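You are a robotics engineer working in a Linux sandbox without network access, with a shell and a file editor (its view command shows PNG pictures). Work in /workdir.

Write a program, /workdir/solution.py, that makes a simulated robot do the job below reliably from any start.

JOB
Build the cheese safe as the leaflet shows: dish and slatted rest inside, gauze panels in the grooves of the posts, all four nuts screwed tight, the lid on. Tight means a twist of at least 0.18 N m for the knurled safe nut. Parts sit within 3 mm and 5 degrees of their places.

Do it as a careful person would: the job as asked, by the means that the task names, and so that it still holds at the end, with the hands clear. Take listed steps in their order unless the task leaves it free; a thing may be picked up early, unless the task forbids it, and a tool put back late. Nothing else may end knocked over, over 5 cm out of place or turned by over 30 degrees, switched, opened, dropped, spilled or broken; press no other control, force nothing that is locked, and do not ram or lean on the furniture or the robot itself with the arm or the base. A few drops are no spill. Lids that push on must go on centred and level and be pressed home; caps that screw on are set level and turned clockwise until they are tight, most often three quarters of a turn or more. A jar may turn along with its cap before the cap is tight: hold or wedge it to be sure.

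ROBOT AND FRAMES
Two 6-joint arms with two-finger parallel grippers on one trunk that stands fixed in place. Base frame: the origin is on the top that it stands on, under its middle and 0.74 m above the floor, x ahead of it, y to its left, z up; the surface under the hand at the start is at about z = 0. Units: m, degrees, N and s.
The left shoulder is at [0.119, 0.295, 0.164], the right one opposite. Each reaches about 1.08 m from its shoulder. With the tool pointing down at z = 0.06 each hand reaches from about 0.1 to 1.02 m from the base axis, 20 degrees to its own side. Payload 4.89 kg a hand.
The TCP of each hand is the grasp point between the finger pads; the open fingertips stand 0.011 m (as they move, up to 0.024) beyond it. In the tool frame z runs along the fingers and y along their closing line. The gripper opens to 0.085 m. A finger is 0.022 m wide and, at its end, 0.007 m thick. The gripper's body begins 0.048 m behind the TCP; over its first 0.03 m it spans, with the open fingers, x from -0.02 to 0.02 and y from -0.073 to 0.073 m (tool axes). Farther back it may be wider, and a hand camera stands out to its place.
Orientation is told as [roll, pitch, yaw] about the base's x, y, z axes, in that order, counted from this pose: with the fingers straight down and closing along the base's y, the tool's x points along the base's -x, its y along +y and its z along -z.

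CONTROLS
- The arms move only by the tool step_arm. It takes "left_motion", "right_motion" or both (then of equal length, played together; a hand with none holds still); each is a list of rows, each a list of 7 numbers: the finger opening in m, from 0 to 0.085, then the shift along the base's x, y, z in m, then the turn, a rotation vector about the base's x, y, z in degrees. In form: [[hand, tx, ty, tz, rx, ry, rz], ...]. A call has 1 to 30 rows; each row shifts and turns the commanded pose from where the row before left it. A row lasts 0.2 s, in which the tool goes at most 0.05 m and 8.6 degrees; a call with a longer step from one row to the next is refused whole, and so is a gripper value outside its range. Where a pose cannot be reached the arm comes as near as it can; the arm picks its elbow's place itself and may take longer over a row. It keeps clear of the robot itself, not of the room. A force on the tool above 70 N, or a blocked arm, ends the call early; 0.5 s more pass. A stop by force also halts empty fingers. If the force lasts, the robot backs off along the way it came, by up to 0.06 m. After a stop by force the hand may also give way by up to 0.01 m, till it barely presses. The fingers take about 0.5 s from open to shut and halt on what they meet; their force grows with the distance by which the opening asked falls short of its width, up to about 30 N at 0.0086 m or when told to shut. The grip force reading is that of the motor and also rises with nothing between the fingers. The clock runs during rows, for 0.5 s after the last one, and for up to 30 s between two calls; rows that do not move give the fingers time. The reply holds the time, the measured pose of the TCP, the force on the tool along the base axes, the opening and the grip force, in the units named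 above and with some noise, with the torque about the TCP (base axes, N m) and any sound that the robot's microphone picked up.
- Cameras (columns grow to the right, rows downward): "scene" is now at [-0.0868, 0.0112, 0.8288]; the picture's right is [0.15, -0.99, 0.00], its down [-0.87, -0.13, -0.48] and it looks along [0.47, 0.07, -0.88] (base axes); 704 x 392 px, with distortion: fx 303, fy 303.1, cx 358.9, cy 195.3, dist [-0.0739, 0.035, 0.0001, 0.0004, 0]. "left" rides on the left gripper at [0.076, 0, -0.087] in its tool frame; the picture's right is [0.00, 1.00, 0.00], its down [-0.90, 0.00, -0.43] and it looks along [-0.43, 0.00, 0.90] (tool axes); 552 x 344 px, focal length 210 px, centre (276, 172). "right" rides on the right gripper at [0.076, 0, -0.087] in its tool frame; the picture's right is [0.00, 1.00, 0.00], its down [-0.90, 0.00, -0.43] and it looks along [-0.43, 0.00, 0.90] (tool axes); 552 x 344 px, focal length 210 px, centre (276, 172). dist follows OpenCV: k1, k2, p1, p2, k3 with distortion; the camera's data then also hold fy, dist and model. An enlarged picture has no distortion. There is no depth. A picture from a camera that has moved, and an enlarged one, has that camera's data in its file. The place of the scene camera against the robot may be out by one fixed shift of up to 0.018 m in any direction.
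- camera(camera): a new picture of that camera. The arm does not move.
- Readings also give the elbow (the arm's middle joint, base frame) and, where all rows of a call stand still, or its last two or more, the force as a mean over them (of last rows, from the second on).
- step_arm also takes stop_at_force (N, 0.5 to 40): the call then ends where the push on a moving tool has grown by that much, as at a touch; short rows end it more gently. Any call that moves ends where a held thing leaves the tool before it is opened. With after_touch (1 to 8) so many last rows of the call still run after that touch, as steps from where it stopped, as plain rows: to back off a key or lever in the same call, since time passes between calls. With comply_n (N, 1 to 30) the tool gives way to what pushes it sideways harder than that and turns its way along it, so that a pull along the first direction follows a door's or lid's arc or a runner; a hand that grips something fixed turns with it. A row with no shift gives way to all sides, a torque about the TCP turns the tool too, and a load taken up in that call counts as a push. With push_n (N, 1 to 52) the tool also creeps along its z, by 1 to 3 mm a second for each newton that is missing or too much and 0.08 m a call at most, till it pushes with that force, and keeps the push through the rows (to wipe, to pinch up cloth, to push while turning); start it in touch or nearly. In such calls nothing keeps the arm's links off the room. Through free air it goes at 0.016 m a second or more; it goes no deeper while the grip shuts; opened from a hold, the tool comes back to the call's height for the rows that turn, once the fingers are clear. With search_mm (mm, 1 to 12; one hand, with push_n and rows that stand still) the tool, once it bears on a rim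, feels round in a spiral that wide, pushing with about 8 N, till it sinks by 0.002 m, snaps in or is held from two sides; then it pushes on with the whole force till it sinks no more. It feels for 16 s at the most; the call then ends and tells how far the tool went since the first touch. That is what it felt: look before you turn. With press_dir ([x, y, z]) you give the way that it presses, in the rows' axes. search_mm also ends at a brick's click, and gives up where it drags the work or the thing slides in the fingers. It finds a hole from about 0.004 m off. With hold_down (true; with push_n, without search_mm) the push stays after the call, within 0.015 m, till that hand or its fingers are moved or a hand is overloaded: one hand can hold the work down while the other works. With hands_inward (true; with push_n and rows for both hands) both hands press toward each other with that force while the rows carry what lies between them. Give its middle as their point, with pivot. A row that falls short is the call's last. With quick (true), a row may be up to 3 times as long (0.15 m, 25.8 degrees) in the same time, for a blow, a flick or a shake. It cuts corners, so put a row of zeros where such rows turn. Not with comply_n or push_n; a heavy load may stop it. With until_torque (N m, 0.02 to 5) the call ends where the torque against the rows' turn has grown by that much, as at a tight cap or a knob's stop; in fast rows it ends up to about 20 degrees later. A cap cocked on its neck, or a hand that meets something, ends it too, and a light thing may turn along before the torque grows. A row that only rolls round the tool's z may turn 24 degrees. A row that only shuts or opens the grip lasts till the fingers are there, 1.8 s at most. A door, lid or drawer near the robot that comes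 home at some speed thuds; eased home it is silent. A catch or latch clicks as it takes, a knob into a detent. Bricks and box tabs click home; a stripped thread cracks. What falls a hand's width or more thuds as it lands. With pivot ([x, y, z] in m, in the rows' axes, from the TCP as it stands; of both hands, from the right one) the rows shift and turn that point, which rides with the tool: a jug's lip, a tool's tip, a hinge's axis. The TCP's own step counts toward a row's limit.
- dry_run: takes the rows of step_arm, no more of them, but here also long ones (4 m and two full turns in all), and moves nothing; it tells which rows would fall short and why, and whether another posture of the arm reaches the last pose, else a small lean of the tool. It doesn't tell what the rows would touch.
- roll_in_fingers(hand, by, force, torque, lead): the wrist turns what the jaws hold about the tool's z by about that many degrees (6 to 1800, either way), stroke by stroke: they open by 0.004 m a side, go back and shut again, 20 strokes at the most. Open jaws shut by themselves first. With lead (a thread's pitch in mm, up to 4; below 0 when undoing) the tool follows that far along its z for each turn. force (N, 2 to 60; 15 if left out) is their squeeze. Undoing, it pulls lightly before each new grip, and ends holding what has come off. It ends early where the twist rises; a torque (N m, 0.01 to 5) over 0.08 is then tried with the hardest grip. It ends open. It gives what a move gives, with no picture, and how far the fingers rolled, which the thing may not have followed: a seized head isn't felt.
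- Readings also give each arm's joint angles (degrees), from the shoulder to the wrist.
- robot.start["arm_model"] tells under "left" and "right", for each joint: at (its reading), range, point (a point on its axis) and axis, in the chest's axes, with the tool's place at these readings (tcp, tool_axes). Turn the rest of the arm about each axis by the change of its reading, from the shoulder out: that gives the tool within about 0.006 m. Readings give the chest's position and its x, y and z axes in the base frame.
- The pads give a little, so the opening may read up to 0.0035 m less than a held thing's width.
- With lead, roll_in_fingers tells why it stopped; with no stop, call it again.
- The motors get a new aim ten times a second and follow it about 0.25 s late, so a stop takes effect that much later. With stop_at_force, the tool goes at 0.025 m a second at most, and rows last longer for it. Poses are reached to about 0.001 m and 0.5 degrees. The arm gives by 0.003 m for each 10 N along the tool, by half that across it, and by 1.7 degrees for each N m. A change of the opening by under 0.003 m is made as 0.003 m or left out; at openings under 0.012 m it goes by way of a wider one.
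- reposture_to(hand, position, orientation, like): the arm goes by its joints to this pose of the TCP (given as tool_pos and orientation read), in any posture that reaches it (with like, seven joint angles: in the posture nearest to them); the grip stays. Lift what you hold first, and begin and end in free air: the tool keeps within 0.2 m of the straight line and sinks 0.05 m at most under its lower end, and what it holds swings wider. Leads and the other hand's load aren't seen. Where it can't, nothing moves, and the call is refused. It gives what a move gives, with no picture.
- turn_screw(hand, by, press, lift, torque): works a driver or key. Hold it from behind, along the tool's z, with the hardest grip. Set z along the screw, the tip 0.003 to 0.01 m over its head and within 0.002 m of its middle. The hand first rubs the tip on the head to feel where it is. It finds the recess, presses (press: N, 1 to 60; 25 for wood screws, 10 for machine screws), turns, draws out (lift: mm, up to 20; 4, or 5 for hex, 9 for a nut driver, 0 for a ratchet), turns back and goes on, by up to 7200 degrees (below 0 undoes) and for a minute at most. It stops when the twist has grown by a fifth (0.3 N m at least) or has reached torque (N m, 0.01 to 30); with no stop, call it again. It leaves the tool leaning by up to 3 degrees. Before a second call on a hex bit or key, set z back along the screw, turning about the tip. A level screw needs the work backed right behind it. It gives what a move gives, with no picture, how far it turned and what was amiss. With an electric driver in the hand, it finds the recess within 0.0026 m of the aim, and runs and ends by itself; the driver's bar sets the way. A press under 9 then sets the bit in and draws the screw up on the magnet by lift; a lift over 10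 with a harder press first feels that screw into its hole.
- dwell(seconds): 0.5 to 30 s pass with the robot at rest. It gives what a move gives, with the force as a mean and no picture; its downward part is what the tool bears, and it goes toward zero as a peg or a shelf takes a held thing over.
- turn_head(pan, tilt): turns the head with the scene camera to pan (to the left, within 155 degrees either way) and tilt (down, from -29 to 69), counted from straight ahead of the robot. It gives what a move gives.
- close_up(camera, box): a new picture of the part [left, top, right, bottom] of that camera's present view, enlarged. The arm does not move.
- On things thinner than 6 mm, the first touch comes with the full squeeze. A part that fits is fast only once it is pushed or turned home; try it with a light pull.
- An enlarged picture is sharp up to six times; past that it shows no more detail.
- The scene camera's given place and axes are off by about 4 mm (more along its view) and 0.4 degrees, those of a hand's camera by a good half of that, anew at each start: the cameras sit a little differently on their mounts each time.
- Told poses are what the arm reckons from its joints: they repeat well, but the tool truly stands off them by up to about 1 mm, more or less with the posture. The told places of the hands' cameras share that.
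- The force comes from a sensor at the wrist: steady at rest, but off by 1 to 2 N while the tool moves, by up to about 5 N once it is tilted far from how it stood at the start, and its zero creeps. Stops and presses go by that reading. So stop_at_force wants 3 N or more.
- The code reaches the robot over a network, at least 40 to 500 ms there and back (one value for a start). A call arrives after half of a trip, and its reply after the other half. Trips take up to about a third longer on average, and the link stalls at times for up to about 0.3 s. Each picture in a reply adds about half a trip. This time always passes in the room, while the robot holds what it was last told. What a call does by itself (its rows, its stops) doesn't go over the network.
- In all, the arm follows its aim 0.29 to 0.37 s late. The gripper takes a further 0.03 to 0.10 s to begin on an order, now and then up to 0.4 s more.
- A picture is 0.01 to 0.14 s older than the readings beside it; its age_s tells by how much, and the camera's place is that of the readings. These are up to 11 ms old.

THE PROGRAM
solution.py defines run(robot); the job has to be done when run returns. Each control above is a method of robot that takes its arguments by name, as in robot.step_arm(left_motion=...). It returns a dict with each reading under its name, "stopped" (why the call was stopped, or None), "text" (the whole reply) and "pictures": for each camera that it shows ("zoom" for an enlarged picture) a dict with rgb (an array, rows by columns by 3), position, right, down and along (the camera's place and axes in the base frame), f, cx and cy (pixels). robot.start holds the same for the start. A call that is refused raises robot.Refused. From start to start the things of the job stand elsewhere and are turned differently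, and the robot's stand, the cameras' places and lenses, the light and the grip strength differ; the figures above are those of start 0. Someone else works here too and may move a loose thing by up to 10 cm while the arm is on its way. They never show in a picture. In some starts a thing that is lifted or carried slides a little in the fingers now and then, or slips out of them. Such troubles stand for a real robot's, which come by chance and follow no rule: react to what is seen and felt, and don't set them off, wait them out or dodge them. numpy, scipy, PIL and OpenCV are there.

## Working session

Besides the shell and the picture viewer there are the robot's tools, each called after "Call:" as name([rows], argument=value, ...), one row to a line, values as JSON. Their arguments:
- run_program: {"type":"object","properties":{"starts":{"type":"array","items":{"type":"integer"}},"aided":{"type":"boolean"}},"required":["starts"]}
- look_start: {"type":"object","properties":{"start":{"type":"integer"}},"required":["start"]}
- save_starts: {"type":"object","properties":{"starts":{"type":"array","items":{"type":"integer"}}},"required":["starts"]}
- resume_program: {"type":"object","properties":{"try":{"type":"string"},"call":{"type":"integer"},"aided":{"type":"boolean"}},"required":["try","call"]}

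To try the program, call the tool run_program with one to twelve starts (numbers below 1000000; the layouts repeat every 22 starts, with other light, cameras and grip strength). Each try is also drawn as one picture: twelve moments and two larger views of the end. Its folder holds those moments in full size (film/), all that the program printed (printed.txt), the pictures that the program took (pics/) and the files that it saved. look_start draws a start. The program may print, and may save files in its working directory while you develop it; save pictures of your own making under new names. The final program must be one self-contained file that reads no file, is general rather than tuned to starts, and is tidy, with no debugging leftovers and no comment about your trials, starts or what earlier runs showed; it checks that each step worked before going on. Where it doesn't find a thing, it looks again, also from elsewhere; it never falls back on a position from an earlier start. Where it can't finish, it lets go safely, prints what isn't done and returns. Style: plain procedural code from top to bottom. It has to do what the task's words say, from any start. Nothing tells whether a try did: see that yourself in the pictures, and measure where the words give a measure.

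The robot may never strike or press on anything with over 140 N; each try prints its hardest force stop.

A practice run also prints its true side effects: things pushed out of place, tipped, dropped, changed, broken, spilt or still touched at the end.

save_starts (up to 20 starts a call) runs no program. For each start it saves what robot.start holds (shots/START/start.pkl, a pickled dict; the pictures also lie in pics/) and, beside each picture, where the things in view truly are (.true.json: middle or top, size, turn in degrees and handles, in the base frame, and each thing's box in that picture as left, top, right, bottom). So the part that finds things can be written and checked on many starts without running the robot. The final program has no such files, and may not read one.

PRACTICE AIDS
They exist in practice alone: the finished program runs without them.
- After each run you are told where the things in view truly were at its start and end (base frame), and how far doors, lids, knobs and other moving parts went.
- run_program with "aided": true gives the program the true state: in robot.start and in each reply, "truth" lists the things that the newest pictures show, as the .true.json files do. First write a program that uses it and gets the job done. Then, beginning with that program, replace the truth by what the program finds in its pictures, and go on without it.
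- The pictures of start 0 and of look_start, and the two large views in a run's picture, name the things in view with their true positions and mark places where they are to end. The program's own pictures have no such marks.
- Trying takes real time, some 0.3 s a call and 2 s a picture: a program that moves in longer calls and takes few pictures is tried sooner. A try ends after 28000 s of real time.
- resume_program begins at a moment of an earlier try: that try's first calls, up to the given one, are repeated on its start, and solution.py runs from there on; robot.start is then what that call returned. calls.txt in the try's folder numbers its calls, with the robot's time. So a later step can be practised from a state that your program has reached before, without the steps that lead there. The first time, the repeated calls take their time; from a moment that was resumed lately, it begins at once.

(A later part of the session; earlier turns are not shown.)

```bash
cd /workdir && cat src/d_see.py src/e_find.py
```

```text
# ---------------------------------------------------------------- pictures

CAMERA = pose((0.0755, 0, -0.0872), np.c_[(0, 1, 0), (-0.9026, 0, -0.4305), (-0.4305, 0, 0.9026)])
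FOCAL, COLUMNS, ROWS = 210.3, 552, 344

# Colours as log brightness, log red over green and log green over blue, counted from the table's: middle and spread.
COLOURS = {
    "wood": ((-0.60, 0.24, 0.26), (0.60, 0.08, 0.14)),
    "green": ((-0.50, -0.22, 0.13), (0.65, 0.08, 0.13)),
    "white": ((-0.15, -0.02, -0.06), (0.40, 0.07, 0.09)),
    "brass": ((-1.05, 0.24, 0.68), (0.80, 0.15, 0.19)),
    "blue": ((-1.00, -0.65, -0.60), (0.80, 0.35, 0.28)),
}


def as_picture(hand, shot):
    return {"hand": hand, "told": pose(shot["position"], np.c_[shot["right"], shot["down"], shot["along"]]),
            "f": shot["f"], "centre": np.array([shot["cx"], shot["cy"]]) - 0.5, "tool": tool(hand),
            "width": opening(hand), "log": np.log(shot["rgb"].astype(np.float32) + 8), "blurred": {}}


def picture(hand, points=None, most=5.0):
    """A new picture from a hand's camera, enlarged as far as it still shows these points."""
    if points is not None:
        local = apply(inverse(tool(hand) @ CAMERA @ now["mount"][hand]), points)
        size = np.array([COLUMNS, ROWS])
        uv = np.clip(FOCAL * local[:, :2] / np.maximum(local[:, 2:], 0.02) + size / 2, 0, size)
        half = size / 2 * max(((uv.max(0) - uv.min(0)) / size).max(), 1 / most)
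        if half[0] < 0.45 * COLUMNS:
            middle = np.clip((uv.max(0) + uv.min(0)) / 2, half, size - half)
            frame = [int(round(v)) for v in (*(middle - half), *(middle + half))]
            return as_picture(hand, now["robot"].close_up(camera=hand, box=frame)["pictures"]["zoom"])
    return as_picture(hand, now["robot"].camera(camera=hand)["pictures"][hand])


def bounds(kind, T, margin):
    """The corners of a box round a part."""
    solids = SHAPES[kind]["solids"]
    low, high = (solids[:, :3] - solids[:, 3:6]).min(0) - margin, (solids[:, :3] + solids[:, 3:6]).max(0) + margin
    return apply(T, np.stack(np.meshgrid(*np.c_[low, high]), -1).reshape(-1, 3))


def middle_of(kind, T):
    return bounds(kind, T, 0).mean(0)


def viewpoint(target, distance, yaw, lean, above=0.25):
    """The tool pose from which the camera has the target at this distance, clear of the fingers."""
    R = pointing(yaw, lean)
    return pose(target - R @ apply(CAMERA, distance * unit([0, -above, 1])), R)


def camera_of(pic):
    return pic["told"] @ now["mount"][pic["hand"]]


def project(pic, points):
    local = apply(inverse(camera_of(pic)), points)
    return pic["f"] * local[..., :2] / np.maximum(local[..., 2:], 1e-3) + pic["centre"]


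def on_plane(pic, uv, z):
    """The points at height z that these pixels show."""
    C = camera_of(pic)
    uv = (np.asarray(uv, float) - pic["centre"]) / pic["f"]
    rays = np.concatenate([uv, np.ones_like(uv[..., :1])], -1) @ C[:3, :3].T
    return C[:3, 3] + rays * ((z - C[2, 3]) / np.minimum(rays[..., 2:], -1e-3))


def in_frame(uv, margin=2):
    return (uv[..., 0] > margin) & (uv[..., 0] < COLUMNS - 1 - margin) & (uv[..., 1] > margin) & (uv[..., 1] < ROWS - 1 - margin)


def sample(image, uv):
    return cv2.remap(image, uv.astype(np.float32), None, cv2.INTER_LINEAR, borderMode=cv2.BORDER_REPLICATE)


def blurred(pic, sigma):
    if sigma not in pic["blurred"]:
        pic["blurred"][sigma] = cv2.GaussianBlur(pic["log"], (0, 0), sigma)
    return pic["blurred"][sigma]


def finger_solids(pic):
    """Boxes round the fingers and the gripper's body, as they stood for this picture."""
    w, tip = pic["width"] / 2, tip_reach(pic["width"])
    rows = [box(0, 0, 0.022, 0.042, -0.11, -0.047)]
    for s in (-1, 1):
        rows += [box(0, s * (w + 0.0035), 0.012, 0.0043, tip - 0.04, tip + 0.001),
                 box(0, s * (w + 0.0065), 0.0095, 0.0075, tip - 0.04, tip - 0.004),
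                 box(0, s * (w + 0.015), 0.017, 0.018, tip - 0.062, tip - 0.036),
                 box(0, s * (w / 2 + 0.036), 0.021, w / 2 + 0.03, -0.1, tip - 0.052)]
    return placed(np.array(rows), pic["tool"])


def hidden(eye, points, solids):
    """Which of these points the solids hide from the eye."""
    axes, middle, half, is_round = solids
    if not len(middle):
        return np.zeros(len(points), bool)
    half = (half - 0.0006)[:, None]
    origin = (eye - middle)[:, None] @ axes
    ray = (points - eye)[None] @ axes + 1e-12
    near, far = np.minimum((-half - origin) / ray, (half - origin) / ray), np.maximum((-half - origin) / ray, (half - origin) / ray)
    a, b = (ray[..., :2] ** 2).sum(2), (ray[..., :2] * origin[..., :2]).sum(2)
    root = b * b - a * ((origin[..., :2] ** 2).sum(2) - half[..., 0] ** 2)
    near[is_round, :, 0] = np.where(root > 0, (-b - np.sqrt(np.abs(root))) / a, 9)[is_round]
    far[is_round, :, 0] = ((-b + np.sqrt(np.abs(root))) / a)[is_round]
    near, far = near.max(2), far.min(2)
    return ((near < far) & (near < 1) & (far > 0)).any(0)


def obstacles(ignore):
    """The solids that may hide something."""
    return solids_of([name for name in things if name not in ignore and len(SHAPES[things[name]["kind"]]["points"])])


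def in_sight(kind, T, pic, others, points):
    """Which points of a part are in the picture and not hidden by the part itself, the fingers or the others."""
    seen = in_frame(project(pic, points), 4)
    for solids in (placed(SHAPES[kind]["solids"], T), finger_solids(pic), others):
        seen[seen] = ~hidden(camera_of(pic)[:3, 3], points[seen], solids)
    return seen


# ---------------------------------------------------------------- fitting a part's edges

def edges_in_view(kind, T, pic, others, keep=None):
    """The edge points of a part that this picture can show, and for each the direction across its edge."""
    model, eye = SHAPES[kind], camera_of(pic)[:3, 3]
    points, tangents = [model["points"]], [model["tangents"]]
    for x, y, radius, z0, z1 in model["barrels"]:
        to_eye = (apply(inverse(T), eye) - (x, y, 0)) * (1, 1, 0)
        lean = radius / max(np.linalg.norm(to_eye), radius * 1.01)
        heights = np.linspace(z0, z1, int(np.clip((z1 - z0) / 0.002, 3, 12)))
        for s in (-1, 1):
            rim = (x, y, 0) + radius * (lean * unit(to_eye) + s * np.sqrt(1 - lean ** 2) * np.cross(Z, unit(to_eye)))
            points.append(rim + heights[:, None] * Z)
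            tangents.append(np.tile(Z, (len(heights), 1)))
    points, tangents = np.vstack(points), np.vstack(tangents)
    if keep is not None:
        points, tangents = points[keep(points)], tangents[keep(points)]
    points, tangents = apply(T, points), tangents @ T[:3, :3].T
    across = np.cross(unit(points - eye), tangents)
    seen = in_sight(kind, T, pic, others, points) & (np.linalg.norm(across, axis=1) > 0.12)
    return points[seen], unit(across[seen])


def edge_profiles(pic, points, across, reach):
    """How strong an edge the picture shows at each offset from each point; also the offsets and a pixel's size."""
    eye = camera_of(pic)
    pixel = np.median((points - eye[:3, 3]) @ eye[:3, 2]) / pic["f"]
    sigma = 0.8 if reach < 14 * pixel else 1.6
    step = max(0.6 * sigma * pixel, reach / 45)
    count = int(np.ceil(max(reach, 3 * pixel) / step)) + 2
    offsets = np.arange(-count, count + 1) * step
    along = np.cross(across, unit(points - eye[:3, 3]))
    line_points = points[:, None] + offsets[None, :, None] * across[:, None]
    colour = sum(sample(blurred(pic, sigma), project(pic, line_points + k * pixel * along[:, None])) for k in (-1.5, 0, 1.5)) / 3
    slope = np.gradient(colour, axis=1) * (sigma + 0.8) * pixel / step
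    brightness = slope.mean(2, keepdims=True)
    strength = np.sqrt(brightness[..., 0] ** 2 + 2 * ((slope - brightness) ** 2).sum(2))
    return strength * in_frame(project(pic, line_points)), offsets, pixel


def edge_peaks(strength, offsets, count=4):
    """The clearest few edges on each profile: their offsets, and weights from 0 to 1."""
    before, here, after = strength[:, :-2], strength[:, 1:-1], strength[:, 2:]
    floor = np.percentile(strength, 30, axis=1)[:, None]
    height = np.where((here > before) & (here >= after), np.maximum(here - floor, 0), 0)
    where = offsets[1:-1] + 0.5 * (offsets[1] - offsets[0]) * (before - after) / np.minimum(before + after - 2 * here, -1e-9)
    best = np.argsort(-height, axis=1)[:, :count]
    height, where = np.take_along_axis(height, best, 1), np.take_along_axis(where, best, 1)
    return np.where(height > 0, where, 1.0), height ** 2 / (height ** 2 + 0.04 ** 2) * np.sqrt(height / (height[:, :1] + 1e-9))


def nudged(T, step, pivot):
    """The pose after a small shift and turn (radians) about the pivot."""
    R = Rotation.from_rotvec(step[3:6]).as_matrix()
    return pose(pivot + step[:3] + R @ (T[:3, 3] - pivot), R @ T[:3, :3])


def fit(kind, T, pics, slack, about=None, axes=None, ignore=(), keep=None, calibrate=False):
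    """Fits a part's edges to the pictures. Returns its pose and the share of its edges that were found.

    slack says how far the first guess may be off: three shifts and three turns, along the given axes and about the
    given point. With calibrate, the camera's seat on its hand is fitted too.
    """
    others = obstacles(ignore)
    pivot = middle_of(kind, T) if about is None else np.array(about)
    spread = np.kron(np.eye(2), np.eye(3) if axes is None else axes) * np.r_[slack[:3], np.radians(slack[3:])]
    spread = np.block([[spread, np.zeros((6, 6))],
                       [np.zeros((6, 6)), np.diag([0.003] * 3 + [0.006] * 3) * (1 if calibrate else 1e-4)]])
    hand, total, share = pics[0]["hand"], np.zeros(12), 0.0
    chance = np.random.default_rng(0)
    for stage, reach in enumerate((None, 0.005, 0.0025, 0.0015, 0.0015)):
        views = []
        for pic in pics:
            points, across = edges_in_view(kind, T, pic, others, keep)
            if len(points) >= 8:
                C = camera_of(pic)
                effect = np.c_[across, np.cross(points - pivot, across), -across @ C[:3, :3],
                               -np.cross(points - C[:3, 3], across) @ C[:3, :3]] @ spread
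                views.append((pic, points, across, effect))
        if not views:
            return T, 0.0
        effect = np.vstack([view[3] for view in views])
        if stage == 0:
            reach = min(2.2 * np.percentile(np.linalg.norm(effect, axis=1), 90), 0.02)
            step = best_guess(views, reach, chance) if reach > 0.003 else np.zeros(12)
        else:
            profiles = [edge_profiles(pic, points, across, reach) for pic, points, across, _ in views]
            peaks = [edge_peaks(strength, offsets) for strength, offsets, _ in profiles]
            where, weight = np.vstack([p[0] for p in peaks]), np.vstack([p[1] for p in peaks])
            pixel = np.concatenate([np.full(len(p[0]), p[2]) for p in profiles])
            tolerance = np.hypot(reach / 5, 0.6 * pixel)[:, None]
            step = np.zeros(12)
            for _ in range(6):
                match = weight * np.exp(-0.5 * ((where - (effect @ step)[:, None]) / tolerance) ** 2)
                belief = match / (match.sum(1, keepdims=True) + 0.15) / (3 * tolerance) ** 2
                step = np.linalg.solve(effect.T @ (belief.sum(1)[:, None] * effect) + np.eye(12),
                                       effect.T @ (belief * where).sum(1) - total)
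            share = found_share(match.max(1), effect[:, :6])
        total += step
        T = nudged(T, spread[:6, :6] @ step[:6], pivot)
        pivot = pivot + spread[:3, :6] @ step[:6]
        if calibrate:
            now["mount"][hand] = now["mount"][hand] @ nudged(np.eye(4), spread[6:, 6:] @ step[6:], np.zeros(3))
    return T, share


def found_share(found, effect):
    """The share of the edges that were found, marked down where those that fix one direction are missing."""
    floor = 4e-6 * np.eye(6)
    weakest = np.linalg.eigvals(np.linalg.solve(effect.T @ effect + floor, effect.T @ (found[:, None] * effect) + found.mean() * floor))
    now["weak"] = "%.2f %.2f %d" % (found.mean(), weakest.real.min(), len(found))  # dev
    return np.sqrt(found.mean() * max(weakest.real.min(), 0))


def best_guess(views, reach, chance):
    """Of many small changes of a pose, the one that lays most edge points on edges of the pictures."""
    tables = []
    for pic, points, across, effect in views:
        pick = slice(None, None, 1 + len(points) * len(views) // 260)
        strength, offsets, _ = edge_profiles(pic, points[pick], across[pick], reach)
        strength = np.maximum(strength - np.percentile(strength, 40, axis=1)[:, None], 0)
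        tables.append((strength ** 2 / (strength ** 2 + 0.05 ** 2), offsets, effect[pick]))
    guesses = np.zeros((1, 12))
    for scatter, blur in ((1.0, 0.0012), (0.35, 0.0007), (0.12, 0.0004), (0.05, 0.0003)):
        guesses = np.vstack([guesses, guesses[chance.integers(len(guesses), size=2500)] + scatter * chance.normal(size=(2500, 12))])
        score, count = 0.0, 0
        for table, offsets, effect in tables:
            step = offsets[1] - offsets[0]
            table = cv2.GaussianBlur(table.astype(np.float32), (0, 1), blur / step)
            index = np.clip(np.round((guesses @ effect.T - offsets[0]) / step).astype(int), 0, len(offsets) - 1)
            score, count = score + table[np.arange(len(table)), index].sum(1), count + len(table)
        guesses = guesses[np.argsort(-(score / count - 0.003 * (guesses ** 2).sum(1)))[:25]]
    return guesses[0]


# ---------------------------------------------------------------- finding a part on the table

def tints(pic):
    """The picture's colours, counted from the table's."""
    if "tints" not in pic:
        log = blurred(pic, 0.8)
        tint = np.dstack([log.mean(2), log[..., 0] - log[..., 1], log[..., 1] - log[..., 2]])
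        if pic["f"] < 1.05 * FOCAL:
            places = on_plane(pic, np.dstack(np.meshgrid(np.arange(0, COLUMNS, 4), np.arange(0, ROWS, 4))), 0)
            near = tint[::4, ::4][(np.abs(places[..., 0] - 0.33) < 0.33) & (np.abs(places[..., 1] - 0.05) < 0.65)]
            warm = near[(near[:, 1] > 0.02) & (near[:, 2] > 0.04) & (near[:, 2] < 0.45)]
            if len(warm) > 800:
                now["table", pic["hand"]] = np.median(warm[warm[:, 0] > np.percentile(warm[:, 0], 55)], axis=0)
        pic["tints"] = tint - np.float32(now.get(("table", pic["hand"]), (5.0, 0.17, 0.22)))
    return pic["tints"]


def likeness(pic, colour):
    middle, spread = COLOURS[colour]
    return np.exp(-0.5 * (((tints(pic) - middle) / spread) ** 2).sum(2)).astype(np.float32)


def ground_grid(pic, area, z, cell):
    """Points of a level grid over the area, where they lie in the picture, and which of them it shows."""
    xs, ys = np.arange(area[0], area[1], cell), np.arange(area[2], area[3], cell)
    points = np.dstack([*np.meshgrid(xs, ys, indexing="ij"), np.full((len(xs), len(ys)), z)])
    uv = project(pic, points)
    if "open" not in pic:
        coarse = np.dstack(np.meshgrid(np.arange(2, COLUMNS, 4), np.arange(2, ROWS, 4)))
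        rays = np.dstack([(coarse - pic["centre"]) / pic["f"], np.ones(coarse.shape[:2])])
        C = camera_of(pic)
        covered = hidden(C[:3, 3], apply(C, 0.2 * rays.reshape(-1, 3)), finger_solids(pic)).reshape(coarse.shape[:2])
        pic["open"] = cv2.resize(np.float32(~covered), (COLUMNS, ROWS))
    return points, uv, in_frame(uv) & (sample(pic["open"], uv) > 0.9)


def search(kind, pic, area, resting, yaws, count=3):
    """The likeliest poses of a part that rests in the area (x from, x to, y from, y to), from one picture."""
    model = SHAPES[kind]
    points, tangents = apply(resting, model["points"]), model["tangents"] @ resting[:3, :3].T
    face = apply(resting, model["faces"])
    top = face[:, 2].max()
    face = face[face[:, 2] > top - 0.001][:40]
    level = np.flatnonzero((np.abs(tangents[:, 2]) < 0.3) & (np.abs(points[:, 2] - top) < 0.002))
    pick = level[np.linspace(0, len(level) - 1, min(len(level), 90)).astype(int)]
    points, tangents = points[pick], tangents[pick]
    radius = np.hypot(points[:, 0], points[:, 1]).max()
    cell = np.clip(radius / 45, 0.001, 0.003)
    pad = int(radius / cell) + 3
    grid, uv, shown = ground_grid(pic, np.array(area) + np.array([-1, 1, -1, 1]) * pad * cell, top, cell)
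    flat = cv2.GaussianBlur(sample(blurred(pic, 0.8), uv), (0, 0), 0.7)
    gx, gy = np.gradient(flat, axis=(0, 1))
    slopes = [np.linalg.norm(gx * np.cos(a) + gy * np.sin(a), axis=2) for a in np.radians(np.arange(12) * 15)]
    edges = []
    for k in range(12):
        strength = np.maximum(slopes[k] - slopes[k - 6], 0) * shown
        edges.append(cv2.GaussianBlur(np.float32(strength / (strength + 0.05)), (0, 0), 0.9))
    paint = np.float32(sample(likeness(pic, model["colour"]), uv) * shown)
    size = np.array(shown.shape) - 2 * pad

    def gathered(maps, offsets):
        return sum(m[pad + i:pad + i + size[0], pad + j:pad + j + size[1]] for m, (i, j) in zip(maps, offsets)) / len(offsets)

    best, best_yaw = np.zeros(size, np.float32), np.zeros(size)
    for yaw in yaws:
        R = turn(yaw * Z)
        sector = np.round((np.degrees(np.arctan2(tangents[:, 1], tangents[:, 0])) + yaw + 90) / 15).astype(int) % 12
        score = gathered([edges[k] for k in sector], np.round((points @ R.T)[:, :2] / cell).astype(int))
        score = score * (0.1 + gathered([paint] * len(face), np.round((face @ R.T)[:, :2] / cell).astype(int)))
        best_yaw[score > best] = yaw
        best = np.maximum(best, score)
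    found = []
    for _ in range(count):
        i, j = np.unravel_index(best.argmax(), best.shape)
        found.append(pose(grid[pad + i, pad + j] * (1, 1, 0), yaw=best_yaw[i, j]) @ resting)
        cv2.circle(best, (int(j), int(i)), int(0.015 / cell), 0, -1)
    return found


def colour_share(kind, T, pic, ignore=()):
    """How much of the part's faces has its colour in the picture."""
    points = apply(T, SHAPES[kind]["faces"])
    points = points[in_sight(kind, T, pic, obstacles(ignore), points)]
    if len(points) < 5:
        return 0.0
    return np.mean(sample(likeness(pic, SHAPES[kind]["colour"]), project(pic, points)[None]) > 0.08)

# ---------------------------------------------------------------- looking

TABLE = (0.0, 0.75, -0.6, 0.72)
GOOD = 0.36

# For each kind: the height that it usually stands at, how far it may then lean, and the turns that look different.
STANDS = {
    "safe": (0.0, 0.15, range(0, 180, 3)), "dish": (0.004, 10.0, [0]), "rest": (0.004, 4.0, range(0, 180, 4)),
    "post": (TRAY_TOP, 1.0, range(0, 360, 10)), "long": (TRAY_TOP, 1.0, range(0, 180, 3)),
    "short": (TRAY_TOP, 1.0, range(0, 180, 3)), "frame": (0.018, 0.5, range(0, 180, 3)),
    "lid": (TRAY_TOP, 1.0, range(0, 180, 3)), "nut": (0.004, 6.0, [0]), "rack": (0.0, 0.15, range(0, 360, 3)),
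}


def angle_between(a, b):
    return np.degrees(np.arccos(np.clip(unit(a) @ unit(b), -1, 1)))


def view_is_free(hand, T, target, ignore):
    eye = (T @ CAMERA)[:3, 3]
    arms = [p for p in (posture(hand, T), posture(OTHER[hand], tool(OTHER[hand]))) if p]
    spheres = np.vstack([np.vstack(arm_spheres(p)) for p in arms] + [moved(tool(OTHER[hand]), hand_spheres(OPEN))])
    others = solids_of([name for name in things if name not in ignore])
    return sphere_gap(beads(target, eye, 0.01, 12)[:-3], spheres) > 0 and not hidden(eye, target[None], others)[0]


def look_at(hand, target, distance, earlier=(), ignore=()):
    """Brings a hand's camera to where it has a free view of the target, from another side than in the earlier pictures."""
    roll, options = posture(hand, tool(hand))["roll"], []
    for lean in (10, -12, 34, 52):
        for yaw in range(-180, 180, 20):
            T = viewpoint(target, distance, yaw, lean)
            p, ray = posture(hand, T), (T @ CAMERA)[:3, 3] - target
            if p and all(angle_between(ray, camera_of(pic)[:3, 3] - target) > 21 for pic in earlier):
                options.append((abs(p["roll"] - roll) / 120 + abs(p["roll"]) / 300 + abs(lean - 10) / 40, T))
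    for _, T in sorted(options, key=lambda option: option[0]):
        if clearance(hand, [T]) > 0.015 and view_is_free(hand, T, target, ignore):
            way = route(hand, T)
            if way:
                travel(hand, T, way)
                return True
    return False


def fits(kind, T, pics, slack, ignore=(), **options):
    """The part's pose in the pictures and how sure that is; naught where the colour is not the part's."""
    T, share = fit(kind, T, pics, slack, ignore=ignore, **options)
    colour = max(colour_share(kind, T, pic, ignore) for pic in pics)
    log("   fit", kind, show(T), "share %.2f" % share, now.get("weak"), "colour %.2f" % colour, "zoom %.1f" % (pics[-1]["f"] / FOCAL))
    return T, share if colour > 0.5 else 0.0


def slack_of(kind, shift):
    lean = STANDS[kind][1]
    spin = 0.001 if len(STANDS[kind][2]) == 1 else min(np.degrees(shift / np.abs(SHAPES[kind]["points"][:, 0]).max()), 6)
    return shift, shift, min(shift, 0.001 + 0.0006 * lean), lean, lean, spin


def measure(hand, name, shift=0.002, earlier=()):
    """Fits a thing in a close picture near its known pose. Returns the picture, or None when the thing is not there."""
    kind, T = things[name]["kind"], things[name]["pose"]
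    pic = picture(hand, bounds(kind, T, 0.004 + 2 * shift))
    T, share = fits(kind, T, [*earlier, pic], slack_of(kind, shift), [name], axes=T[:3, :3])
    if share < GOOD:
        return None
    things[name]["pose"] = T
    return pic


def spot(hand, name, kind, pic, area):
    """Searches an area of a picture for a thing and checks the best matches in close pictures."""
    height, _, yaws = STANDS[kind]
    template = "base" if kind == "safe" else kind
    matches = [fits(kind, T, [pic], slack_of(kind, 0.003), [name]) for T in search(template, pic, area, pose(height * Z), yaws)]
    for T, share in sorted(matches, key=lambda match: -match[1]):
        taken = any(things[other]["kind"] == kind and apart(things[other]["pose"], T)[0] < 0.015 for other in things if other != name)
        if share > 0.7 * GOOD and not taken:
            T, share = fits(kind, T, [picture(hand, bounds(kind, T, 0.012))], slack_of(kind, 0.003), [name])
            if share > GOOD + 0.05:
                note(name, kind, T)
                return True
    return False


def area_round(place, radius):
    return (max(place[0] - radius, TABLE[0]), min(place[0] + radius, TABLE[1]),
            max(place[1] - radius, TABLE[2]), min(place[1] + radius, TABLE[3]))


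def corners_of(area, margin=0.0):
    return np.array([(x, y, z) for x in (area[0] - margin, area[1] + margin) for y in (area[2] - margin, area[3] + margin)
                     for z in (0, 0.1)])


def locate(hand, name, kind, place):
    """Looks for a thing round a place, from several sides and ever more widely."""
    things.pop(name, None)
    earlier = []
    for radius, distance in ((0.13, 0.32), (0.13, 0.32), (0.3, 0.44), (0.3, 0.44)):
        if look_at(hand, np.array([place[0], place[1], 0.02]), distance, earlier):
            area = area_round(place, radius)
            earlier.append(picture(hand, corners_of(area, 0.03)))
            if spot(hand, name, kind, earlier[-1], area):
                return
    raise Trouble("the %s was not found" % name)


def lookout(hand, target):
    """A high tool pose from which the camera sees the target, with the arm's first joint as it stands."""
    wrist = now["foot"][hand] + turn(posture(hand, tool(hand))["pan"] * Z) @ (0.38, -SIDE[hand] * OFFSET, 0.63)
    R = DOWN
    for _ in range(4):
        eye = wrist + R @ (CAMERA[:3, 3] + WRIST * Z)
        R = swing(DOWN @ CAMERA[:3, :3] @ unit([0, -0.25, 1]), unit(target - eye)) @ DOWN
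    return pose(wrist + WRIST * R[:, 2], R)


def survey(hand, wanted, area):
    """Looks over an area from above, without swinging the shoulder across things that are not yet known."""
    middle = np.array([area[0] + area[1], area[2] + area[3], 0.06]) / 2
    for offset in ((0, 0, 0), (-0.12, 0, 0), (0.12, 0, 0), (0, 0.15, 0), (0, -0.15, 0)):
        send(hand, arc(hand, tool(hand), lookout(hand, middle + offset)) or [])
        pic = picture(hand)
        for name in wanted:
            if name not in things:
                spot(hand, name, name, pic, area)
        if all(name in things for name in wanted):
            return pic
    raise Trouble("the %s was not found" % " and the ".join(name for name in wanted if name not in things))


def note_cloth(pic):
    """Notes a heap of blue cloth as a hill of cylinders, so that the arms keep off it."""
    cell = 0.004
    grid, uv, shown = ground_grid(pic, TABLE[:2] + (TABLE[2] - 0.15, 0.0), 0.02, cell)
    mask = np.uint8((sample(likeness(pic, "blue"), uv) > 0.15) & shown)
    count, labels, sizes, _ = cv2.connectedComponentsWithStats(cv2.morphologyEx(mask, cv2.MORPH_CLOSE, np.ones((5, 5))))
    heaps = [k for k in range(1, count) if sizes[k, 4] * cell ** 2 > 0.008]
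    if not heaps:
        return
    rim = max(cv2.findContours(np.uint8(labels == max(heaps, key=lambda k: sizes[k, 4])), cv2.RETR_EXTERNAL, cv2.CHAIN_APPROX_NONE)[0], key=len)
    depth = cv2.distanceTransform(cv2.drawContours(0 * mask, [rim], 0, 1, -1), cv2.DIST_L2, 5) * cell
    solids = []
    for inset, height in ((0.004, 0.03), (0.025, 0.065), (0.045, 0.10), (0.06, 0.13)):
        left = depth - inset
        for _ in range(6 if inset < 0.01 else 2):
            i, j = np.unravel_index(left.argmax(), left.shape)
            if left[i, j] > 0.004:
                solids.append(cylinder(*grid[i, j, :2], left[i, j], 0, height))
                left = cv2.circle(left, (int(j), int(i)), int(left[i, j] / cell), 0, -1)
    SHAPES["cloth"] = shape(solids)
    note("cloth", "cloth", np.eye(4))


def brass_spots(pic, area):
    """The middles of the nut-sized brass patches that a picture shows in the area."""
    cell = 0.0015
    grid, uv, shown = ground_grid(pic, area, 0.013, cell)
    brass = np.float32((sample(likeness(pic, "brass") - likeness(pic, "wood"), uv) > 0.1) & shown)
    disc = cv2.getStructuringElement(cv2.MORPH_ELLIPSE, (17, 17))
    filled, spots = cv2.filter2D(brass, -1, disc / disc.sum()), []
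    while filled.max() > 0.35 and len(spots) < 8:
        i, j = np.unravel_index(filled.argmax(), filled.shape)
        near = np.linalg.norm(grid - grid[i, j], axis=2) < 0.018
        spots.append(grid[near & (brass > 0)].mean(0))
        filled[np.linalg.norm(grid - spots[-1], axis=2) < 0.023] = 0
    return spots


def calibrate(hand):
    """Finds how the camera sits on its hand, from views of the base with the hand rolled, and from a touch on it."""
    above, pics = things["safe"]["pose"][:3, 3] + 0.25 * Z, []
    pan = posture(hand, pose(above, DOWN))["pan"]
    for roll in (-120, 120, 0):
        T = pose(above, pointing(pan + roll))
        way = route(hand, T)
        if way:
            travel(hand, T, way)
            pics.append(measure(hand, "safe", 0.003))
    if len(pics) < 2 or None in pics:
        raise Trouble("the %s camera has no good view of the base" % hand)
    base, _ = fits("safe", things["safe"]["pose"], pics, (0.003, 0.003, 0.002, 0.1, 0.1, 1.0), ["safe"], calibrate=True)
    things["safe"]["pose"] = base
    touches = [base @ pose((0.042 * side, 0, BASE_TOP + tip_reach(0)), pointing(yaw)) for side in (1, -1) for yaw in (90, -90)]
    touch = max(touches, key=lambda T: min(clearance(hand, [raised(T, h) for h in (0.01, 0.08, 0.15)], 0.0), 0.012) - apart(T, tool(hand))[1] / 1e5)
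    set_grip(hand, 0.0)
    travel(hand, raised(touch, 0.012))
    if creep(hand, raised(touch, -0.008)):
        raise Trouble("the %s hand did not feel the base" % hand)
    error = tool(hand)[2, 3] - touch[2, 3]
    send(hand, line(tool(hand), raised(touch, 0.15), 0.03), still=0)
    if abs(error) > 0.007:
        raise Trouble("the %s hand felt the base at a wrong height" % hand)
    things["safe"]["pose"] = raised(base, error)
    now["mount"][hand] = inverse(CAMERA) @ pose(-error * Z) @ CAMERA @ now["mount"][hand]
    log("mount", hand, show(now["mount"][hand]), len(pics), "touch error %.1f" % (error * 1e3), show(things["safe"]["pose"]))
```

```bash
cd /workdir && cat src/f_hand.py src/g_steps.py exp/devlog.py exp/s1.py dev.py
```

```text
# ---------------------------------------------------------------- taking and setting down

ANY_WAY = range(0, 360, 20)

# For each kind: points between the pads, how far the fingertips go beyond them, the part's width there,
# the opening for the approach, and the hand's possible turns about the part.
GRIPS = {
    "dish": ([(0, 0, 0.0145)], 0.006, 0.042, 0.058, ANY_WAY),
    "rest": ([(0, 0, 0.040)], 0.007, 0.018, 0.026, (0, 180)),
    "post": ([(0, 0, 0.102)], 0.010, 0.024, 0.040, (0, 90, 180, 270)),
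    "long": ([(0, 0, 0.101)], 0.009, 0.006, 0.022, (0, 180)),
    "short": ([(0, 0, 0.101)], 0.009, 0.006, 0.022, (0, 180)),
    "frame": ([(0, 0.0625, 0.006), (0, -0.0625, 0.006)], 0.008, 0.035, 0.052, (0, 180)),
    "lid": ([(0, 0, 0.036)], 0.010, 0.026, 0.044, (0, 90, 180, 270)),
    "nut": ([(0, 0, 0.0105)], 0.0075, 0.0265, 0.038, ANY_WAY),
}


def grasp_pose(kind, point, yaw, lean):
    """The tool's pose in the part's axes."""
    _, beyond, width, _, _ = GRIPS[kind]
    R = pointing(yaw, lean)
    beyond -= 0.008 * abs(np.sin(np.radians(lean)))
    return pose(np.array(point) - (tip_reach(width) - beyond) * R[:, 2], R)


def along_axis(T, by):
    return shifted(T, by * T[:3, 2])


def can_work(hand, part, grasp, width, rise, ignore):
    """The clearance of the hand at a part's pose, and on its straight way up from there."""
    low = clearance(hand, [part @ grasp], width, ignore, load=False)
    if low < 0:
        return low
    return min(low + 0.01, clearance(hand, [along_axis(part, h) @ grasp for h in (0.02, rise / 2, rise)], width, ignore, load=False) + 0.004)


def best_place(hand, kind, grasp, places, rise):
    """Of a part's possible places, the one that the hand reaches best with this grasp, and its cost."""
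    best = (np.inf, None)
    for k, place in enumerate(places):
        part = things["safe"]["pose"] @ place
        p = posture(hand, part @ grasp)
        if p and abs(p["roll"]) < ROLL_LIMIT - 8:
            cost = abs(p["roll"]) / 400 + 0.001 * k
            if cost < best[0]:
                room = can_work(hand, part, grasp, GRIPS[kind][2] + 0.008, rise, ["safe"])
                best = min(best, (cost + max(0.025 - room, 0) * 60, place), key=lambda b: b[0]) if room > 0.012 else best
    return best


def plan_grasp(hand, name, places, rise, leans=(0, -15, 15, -28, 28, -40, 40)):
    """The grasp with which the hand can both take the part where it is and set it in one of its places."""
    kind, part = things[name]["kind"], things[name]["pose"]
    points, _, _, width, yaws = GRIPS[kind]
    best = (np.inf, None)
    for lean in leans:
        for point in points:
            for yaw in yaws:
                grasp = grasp_pose(kind, point, yaw, lean)
                p = posture(hand, part @ grasp)
                if p is None or abs(p["roll"]) > ROLL_LIMIT - 8:
                    continue
                cost = abs(lean + 3) / 30 + abs(p["roll"]) / 400
                if cost < best[0]:
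                    room = can_work(hand, part, grasp, width, 0.06, [name])
                    cost += max(0.02 - room, 0) * 60 if room > 0.0105 else np.inf
                if cost < best[0]:
                    best = min(best, (cost + best_place(hand, kind, grasp, places, rise)[0], grasp), key=lambda b: b[0])
    log("plan", name, "cost %.2f" % best[0], best[1] is not None and show(best[1] @ pose(R=DOWN)))
    return best[1]


def is_holding(hand):
    held = now["held"][hand]
    return held is not None and abs(opening(hand) + 0.0012 - held["width"]) < 0.003


def measure_held(hand, shift=0.001):
    """Finds how the part sits between the fingers."""
    held = now["held"][hand]
    name = held["name"]
    kind = things[name]["kind"]
    if not is_holding(hand):
        raise Trouble("the %s slipped out of the fingers" % name)
    pic = picture(hand, bounds(kind, things[name]["pose"], 0.008))
    T, tries = tool(hand), []
    for scale in (1, 4):
        slack = (scale * shift, 0.0004, scale * shift, 0.3, 1.2 * scale, 1.5 if kind == "lid" else 0.3)
        tries.append(fits(kind, T @ held["pose"], [pic], slack, [name], axes=T[:3, :3], about=apply(T, (0, 0, 0.012))))
    part, share = tries[tries[1][1] > tries[0][1] + 0.04]
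    if share < 0.8 * GOOD:
        raise Trouble("the %s is not seen in the fingers" % name)
    log("held", name, "change", show(inverse(T) @ part @ inverse(held["pose"])))
    held["pose"], things[name]["pose"] = inverse(T) @ part, part


def pick(hand, name, grasp):
    """Takes a part with this grasp, after a last look from just above it. Returns False where the part has moved."""
    kind = things[name]["kind"]
    _, _, width, wide, _ = GRIPS[kind]
    set_grip(hand, wide)
    first = things[name]["pose"]
    travel(hand, along_axis(first, 0.04) @ grasp)
    if measure(hand, name, 0.003) is None:
        return False
    if apart(first, things[name]["pose"])[0] > 0.0015:
        send(hand, line(tool(hand), along_axis(things[name]["pose"], 0.04) @ grasp))
        if measure(hand, name, 0.0015) is None:
            return False
    part = things[name]["pose"]
    send(hand, line(tool(hand), along_axis(part, 0.036) @ grasp), still=1)
    arrived = creep(hand, part @ grasp, 0.003, 6.0)
    log("at grasp", name, show(inverse(part @ grasp) @ tool(hand)), state(hand))
    if arrived:
        set_grip(hand, 0.0)
        log("closed", state(hand))
        now["held"][hand] = {"name": name, "pose": inverse(tool(hand)) @ part, "width": width}
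        now["held"][hand]["pose"][1, 3] -= apply(now["held"][hand]["pose"], grasp[:3, 3])[1]
        if is_holding(hand):
            if not creep(hand, along_axis(part, 0.035) @ inverse(part) @ tool(hand), 0.005, 15.0):
                raise Trouble("the %s does not come free" % name)
            return True
        now["held"][hand] = None
        set_grip(hand, wide)
    send(hand, line(tool(hand), along_axis(part, 0.04) @ grasp, 0.01))
    return False


def let_go(hand, rise=0.04):
    """Opens the fingers a little and draws them off upward."""
    width = opening(hand)
    now["held"][hand] = None
    set_grip(hand, width + 0.009)
    send(hand, line(tool(hand), raised(tool(hand), rise), 0.012), still=1)


def aim(hand, place, height):
    """The tool pose that has the held part at this height over its place in the safe."""
    return raised(things["safe"]["pose"] @ place, height) @ inverse(now["held"][hand]["pose"])


def miss(hand, place):
    """Where the held part stands against its place, in the place's axes."""
    return inverse(things["safe"]["pose"] @ place) @ things[now["held"][hand]["name"]]["pose"]


def line_up(hand, place, height):
    """Holds the part over its place, measuring both the part and the safe."""
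    travel(hand, aim(hand, place, height + 0.012))
    measure_held(hand)
    if measure(hand, "safe", 0.002) is None:
        raise Trouble("the safe is not where it was")
    send(hand, line(tool(hand), aim(hand, place, height)))
    measure_held(hand, 0.0005)
    measure(hand, "safe", 0.001)
    log("lined up", show(miss(hand, place)))


def lower(hand, place, entries):
    """Lowers the held part into its place, slowly at the heights where it enters something."""
    for entry in entries:
        if not creep(hand, aim(hand, place, entry + 0.003), 0.005, 8.0):
            return False
        log("before entry", show(miss(hand, place)), state(hand))
        through = creep(hand, aim(hand, place, max(entry - 0.008, 0.002)))
        log("after entry", through, show(miss(hand, place)), state(hand))
        if not through:
            return False
    if miss(hand, place)[2, 3] > 0.005 and not creep(hand, aim(hand, place, 0.003), 0.005, 8.0):
        return False
    touched = not creep(hand, aim(hand, place, -0.005))
    log("seated", touched, show(miss(hand, place)), state(hand))
    return miss(hand, place)[2, 3] < 0.003


def build_in(name, place):
    """Makes a part that sits in its place a piece of the safe's shape."""
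    now["built"][name] = (things.pop(name)["kind"], place)
    SHAPES["safe"] = merged([("base", np.eye(4)), *now["built"].values()])


# ---------------------------------------------------------------- getting ready

def look_round():
    """Finds the base and both trays, and notes what the arms must keep off."""
    for hand in HANDS:
        send(hand, line(tool(hand), raised(tool(hand), 0.39 - tool(hand)[2, 3])), still=0)
    pic = survey("right", ("safe", "frame", "lid"), (0.08, 0.5, -0.45, 0.25))
    tray = things["frame"]["pose"][:3, 3] * (1, 1, 0) - 0.056 * X
    note("tray", "tray", pose(tray))
    note("leaflet", "leaflet", pose(tray + (0.16, -0.075, 0)))
    note("furniture", "beyond", pose(tray + (0.335, 0.2, 0)))
    note_cloth(pic)
    for k, place in enumerate(brass_spots(pic, area_round(tray, 0.33))):
        note("brass %d" % k, "nut", pose(place * (1, 1, 0)))
    pic = survey("left", ("rack",), (0.15, 0.55, 0.15, 0.6))
    rack = things.pop("rack")["pose"]
    note("rack", "tray", rack)
    for k, (kind, T) in enumerate(RACK):
        note("%s %d" % (kind, k), kind, rack @ T)
    for name in ("rest", "dish"):
        spot("left", name, name, pic, area_round(rack[:3, 3] + 0.1 * X, 0.35))


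def park(hand):
    """Takes an arm out of the other's way, as far to its own side as its shoulder may swing."""
    middle = (things["rack"]["pose"][1, 3] + things["tray"]["pose"][1, 3]) / 2
    for aside in (0.4, 0.35, 0.3, 0.25, 0.2, 0.15):
        goal = pose((0.5, middle + SIDE[hand] * aside, 0.37), DOWN)
        way = clearance(hand, [goal]) > 0.015 and route(hand, goal)
        if way:
            return travel(hand, goal, way)


def sliding_way(grasp, goal):
    """The clearest way along which the right hand can slide the base to the goal, and how much room it has."""
    start, best = things["safe"]["pose"], (-1.0, None)
    now["held"]["right"] = {"name": "safe", "pose": inverse(grasp), "width": 0.043}
    for share, turned in ((0.5, 0.5), (0.7, 0.0), (0.25, 0.0), (0.25, 1.0), (0.0, 0.0)):
        place = start[:3, 3] + (goal - start)[:3, 3] * (share, 1, 0)
        between = pose(place, turn(turned * wrap(yaw_of(goal) - yaw_of(start)) * Z) @ start[:3, :3])
        way = line(start @ grasp, between @ grasp, 0.012, 4.0) + line(between @ grasp, goal @ grasp, 0.012, 4.0)
        rooms = np.minimum([clearance("right", [T], 0.044) for T in [start @ grasp] + way], 0.015)
        best = max(best, (rooms.min() - min(rooms[0], 0) + 0.1 * rooms.mean(), way), key=lambda b: b[0])
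    now["held"]["right"] = None
    return best


def draw_base_out():
    """Slides the base to the free ground between the trays, where both arms reach all of it."""
    middle = (things["rack"]["pose"][:3, 3] + things["tray"]["pose"][:3, 3]) / 2
    for _ in range(4):
        base = things["safe"]["pose"]
        goal = pose((0.41, middle[1], base[2, 3]), yaw=90 + 180 * np.round((yaw_of(base) - 90) / 180))
        if apart(base, goal)[0] < 0.03 and apart(base, goal)[1] < 15:
            return
        options = []
        for side in (1, -1):
            for yaw in (90, -90):
                grasp = pose((side * 0.042, 0, 0.038), pointing(yaw))
                if can_work("right", base, grasp, 0.044, 0.15, ["safe"]) > 0.012:
                    options.append((sliding_way(grasp, goal)[0] - abs(posture("right", base @ grasp)["roll"]) / 1e5, grasp))
        room, grasp = max(options, key=lambda option: option[0], default=(-1, None))
        log("drag room", room)
        if room < -0.004:
            raise Trouble("there is no room to slide the base out")
        set_grip("right", 0.044)
        travel("right", raised(base @ grasp, 0.15))
        if measure("right", "safe", 0.002):
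            base = things["safe"]["pose"]
            send("right", line(tool("right"), raised(base @ grasp, 0.14)), still=0)
            if creep("right", raised(base @ grasp, 0.01), 0.005, 6.0):
                creep("right", raised(base @ grasp, -0.004))
                log("in slot", show(inverse(base) @ tool("right")), state("right"))
                if tool("right")[2, 3] < base[2, 3] + 0.04:
                    send("right", [raised(tool("right"), 0.001)])
                    set_grip("right", 0.0)
                    grasp = inverse(base) @ tool("right")
                    if opening("right") > 0.038:
                        send("right", sliding_way(grasp, goal)[1] or [])
                        things["safe"]["pose"] = tool("right") @ inverse(grasp)
                    set_grip("right", 0.046)
            send("right", line(tool("right"), raised(tool("right"), 0.19 - tool("right")[2, 3]), 0.02))
        if not measure("right", "safe", 0.003):
            locate("right", "safe", "safe", things["safe"]["pose"][:3, 3])
    raise Trouble("the base could not be slid out")


def get_ready():
    look_round()
    park("left")
    calibrate("right")
    draw_base_out()
    park("right")
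    calibrate("left")


# ---------------------------------------------------------------- the steps of the leaflet

def put_in(hand, name, kind, places, entries):
    rise = entries[0] + 0.03
    if name not in things:
        locate(hand, name, kind, things["rack"]["pose"][:3, 3] + 0.23 * X)
    for _ in range(3):
        grasp = plan_grasp(hand, name, places, rise)
        if pick(hand, name, grasp):
            break
        locate(hand, name, kind, things[name]["pose"][:3, 3])
    measure_held(hand)
    place = best_place(hand, kind, inverse(now["held"][hand]["pose"]), places, rise)[1]
    line_up(hand, place, entries[0] + 0.014)
    checkpoint(name + " lined up", place=place)
    if not lower(hand, place, entries):
        raise Trouble("the %s did not go in" % name)
    let_go(hand)
    measure(hand, name, 0.001)
    log("placed", name, show(inverse(things["safe"]["pose"] @ place) @ things[name]["pose"]))
    build_in(name, place)
    checkpoint(name + " done")
    return place


import pickle, base64, zlib, time, traceback
LOG = open("log.txt", "w")
def log(*a):
    print("%6.1f" % now["reply"].get("clock", 0), *a, file=LOG, flush=True)
def show(T):
    return "[%.1f %.1f %.1f | %.1f %.1f %.1f]" % (*(T[:3, 3] * 1e3), *Rotation.from_matrix(T[:3, :3]).as_euler("xyz", degrees=True))
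def state(h):
    r = now["reply"]
    return "tool %s F %s T %s w %.4f g %.0f" % (show(tool(h) @ pose(R=DOWN)), r[h + "_force"], r[h + "_torque"], r[h + "_grip_width"], r[h + "_grasp_force"])
class Counting:
    def __init__(s, r, n=0): s.r, s.n, s.start, s.Refused = r, n, r.start, r.Refused
    def __getattr__(s, k):
        def f(**kw):
            s.n += 1
            out = getattr(s.r, k)(**kw)
            s.last = out
            return out
        return f
def checkpoint(label, **extra):
    take_in(now["robot"].dwell(seconds=0.5))
    n = now["robot"].n
    log("CHECKPOINT", label, "call", n)
    pickle.dump(dict(things=things, now={k: v for k, v in now.items() if k not in ("robot", "reply")}, cloth=SHAPES.get("cloth"), extra=extra, n=n), open("cp_%d.pkl" % n, "wb"))
def restore(robot, blob):
    d = pickle.loads(zlib.decompress(base64.b64decode(blob)))
    things.clear(); things.update(d["things"]); now.clear(); now.update(d["now"]); now.update(robot=Counting(robot, d["n"]), reply=robot.start)
    if d["cloth"]: SHAPES["cloth"] = d["cloth"]
    SHAPES["safe"] = merged([("base", np.eye(4)), *now["built"].values()])
    return d["extra"]
def guarded(f):
    try: f()
    except Exception as e:
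        log(traceback.format_exc()); print("FAILED", repr(e))
def run(robot):
    begin(Counting(robot))
    def body():
        get_ready()
        checkpoint("ready")
        put_in("left", "dish", "dish", [pose(SEAT * Z, yaw=a) for a in ANY_WAY], [0.006])
        put_in("left", "rest", "rest", [pose(SEAT * Z, yaw=a) for a in (0, 180)], [0.006])
    guarded(body)
import json,cv2,numpy as np,glob,os
def load(path):
    path=path.replace('.png','')
    d=json.load(open(path+'.json'))
    d={k:(np.array(v) if isinstance(v,list) else v) for k,v in d.items()}
    d['rgb']=cv2.imread(path+'.png')[:,:,::-1].copy()
    return d
def back(pic,uv,z):
    uv=np.atleast_2d(np.array(uv,float))
    r=pic['along']+((uv[:,:1]-pic['cx'])*pic['right']+(uv[:,1:]-pic['cy'])*pic['down'])/pic['f']
    return pic['position']+r*((z-pic['position'][2])/r[:,2:])
def proj(pic,P):
    d=np.asarray(P,float)-pic['position']; z=d@pic['along']
    return np.stack([pic['cx']+pic['f']*(d@pic['right'])/z, pic['cy']+pic['f']*(d@pic['down'])/z],-1)
def rect(pic,c,ex,ey,w,h,res,grid=None):
    """picture on the plane through c spanned by ex (right), ey (down); w,h,res,grid in mm"""
    X,Y=np.meshgrid(np.arange(-w/2,w/2,res),np.arange(-h/2,h/2,res))
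    P=np.array(c)+X[...,None]*1e-3*np.array(ex)+Y[...,None]*1e-3*np.array(ey)
    uv=proj(pic,P).astype(np.float32)-0.5
    im=cv2.remap(pic['rgb'][:,:,::-1],uv[...,0],uv[...,1],cv2.INTER_CUBIC)
    if grid:
        H,W=im.shape[:2]
        for k in range(-int(w/2/grid),int(w/2/grid)+1):
            x=int(round((k*grid+w/2)/res)); 
            for y in range(-int(h/2/grid),int(h/2/grid)+1): cv2.circle(im,(x,int(round((y*grid+h/2)/res))),1,(255,255,0) if (k%5 or y%5) else (0,0,255),-1)
    return im
import core,pickle
def setup(start=0):
    class Rb: pass
    r=Rb(); r.start=pickle.load(open('/workdir/shots/0/start.pkl','rb')); core.begin(r)
def lpic(path,hand,width=0.085,tool=None):
    d=load(path); p=core.as_picture(hand,d); p['tool']=p['told']@core.inverse(core.CAMERA) if tool is None else tool; p['width']=width; p['rgb']=d['rgb']; return p
def truth(s):
    T={}
    for ss in (s%22,s%22+22):
      for c in ('scene','left','right'):
        try: L=json.load(open(f'/workdir/shots/{ss}/pics/000_{c}.true.json'))['things']
        except: continue
        for t in L:
            if t['centre'] not in [u['centre'] for u in T.get(t['name'],[])]: T.setdefault(t['name'],[]).append(t)
    return T
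def draw(pic,items,scale=2,im=None):
    if im is None:
        im=np.clip(np.exp(pic['log'])-8,0,255).astype(np.uint8)[:,:,::-1]
        im=cv2.resize(im,None,fx=scale,fy=scale,interpolation=cv2.INTER_CUBIC)
    for k,(kind,T) in enumerate(items):
        P,_=core.edges_in_view(kind,T,pic,core.solids_of([]))
        for u in (core.project(pic,P)+0.5)*scale-0.5: 
            x,y=int(round(u[0])),int(round(u[1])); im[y,x]=[(255,255,0),(255,0,255),(0,255,0),(0,0,255)][k%4]
            if scale>=2: im[y,x+1]=im[y,x]
    return im
def grid(ims,cols):
    h=max(i.shape[0] for i in ims);w=max(i.shape[1] for i in ims); rows=(len(ims)+cols-1)//cols
    M=np.zeros((rows*h,cols*w,3),np.uint8)
    for k,i in enumerate(ims): M[k//cols*h:k//cols*h+i.shape[0],k%cols*w:k%cols*w+i.shape[1]]=i
    return M
def rect2(pic,T,c,ex,ey,w,h,res,grid=10):
    """rectified view on a plane given in the part's frame (mm), with a grid"""
    X,Y=np.meshgrid(np.arange(-w/2,w/2,res),np.arange(-h/2,h/2,res))
    P=core.apply(T,np.array(c)*1e-3+X[...,None]*1e-3*np.array(ex)+Y[...,None]*1e-3*np.array(ey))
    uv=core.project(pic,P).astype(np.float32)
    im=cv2.remap(np.ascontiguousarray(pic['rgb'][:,:,::-1]),uv[...,0],uv[...,1],cv2.INTER_CUBIC)
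    for k in range(-int(w/2/grid),int(w/2/grid)+1):
        for y in range(-int(h/2/grid),int(h/2/grid)+1): cv2.circle(im,(int(round((k*grid+w/2)/res)),int(round((y*grid+h/2)/res))),1,(255,255,0) if (k%5 or y%5) else (0,0,255),-1)
    return im
def prof(pic,T,a,b,along=(0,0,0),n=3):
    """edge positions (mm along a->b) in the part's frame"""
    a,b=np.array(a)*1e-3,np.array(b)*1e-3; L=np.linalg.norm(b-a); t=np.arange(0,L,0.0001)
    c=0
    for k in np.linspace(-1,1,9):
        P=core.apply(T,a+t[:,None]*(b-a)/L+k*np.array(along)*1e-3); c=c+core.sample(core.blurred(pic,0.8),core.project(pic,P)[None])[0]/9
    g=np.linalg.norm(np.gradient(c,axis=0),axis=1)*10
    i=[k for k in range(3,len(g)-3) if g[k]==g[max(0,k-5):k+6].max()]
    i=sorted(sorted(i,key=lambda k:-g[k])[:n]); ax=np.argmax(np.abs(b-a))
    return [(round(float((a+t[k]*(b-a)/L)[ax]*1e3),1),round(float(g[k]),2)) for k in i]
KIND={'cheese safe base':'base','grooved safe post':'post','long gauze panel':'long','short gauze panel':'short','little vinegar dish':'dish','slatted cheese rest':'rest','safe top frame':'frame','cheese safe lid':'lid','knurled safe nut':'nut'}
def tposes(s):
    out=[]
    for n,L in truth(s).items():
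        if n in KIND:
            for t in L:
                if any(k==KIND[n] and np.linalg.norm(T[:2,3]-t['centre'][:2])<.004 for k,T,_ in out): continue
                out.append((KIND[n],core.pose((*t['centre'][:2],t['centre'][2]-t['size'][2]/2),yaw=t['yaw']),t['tilt']))
    return out
def rpics(run,s):
    out=[]
    for f in sorted(glob.glob(f'/workdir/runs/{run}_start{s}/pics/*.png')):
        if '/000_' in f: continue
        d=json.load(open(f[:-4]+'.json')); out.append(f)
    return out
```

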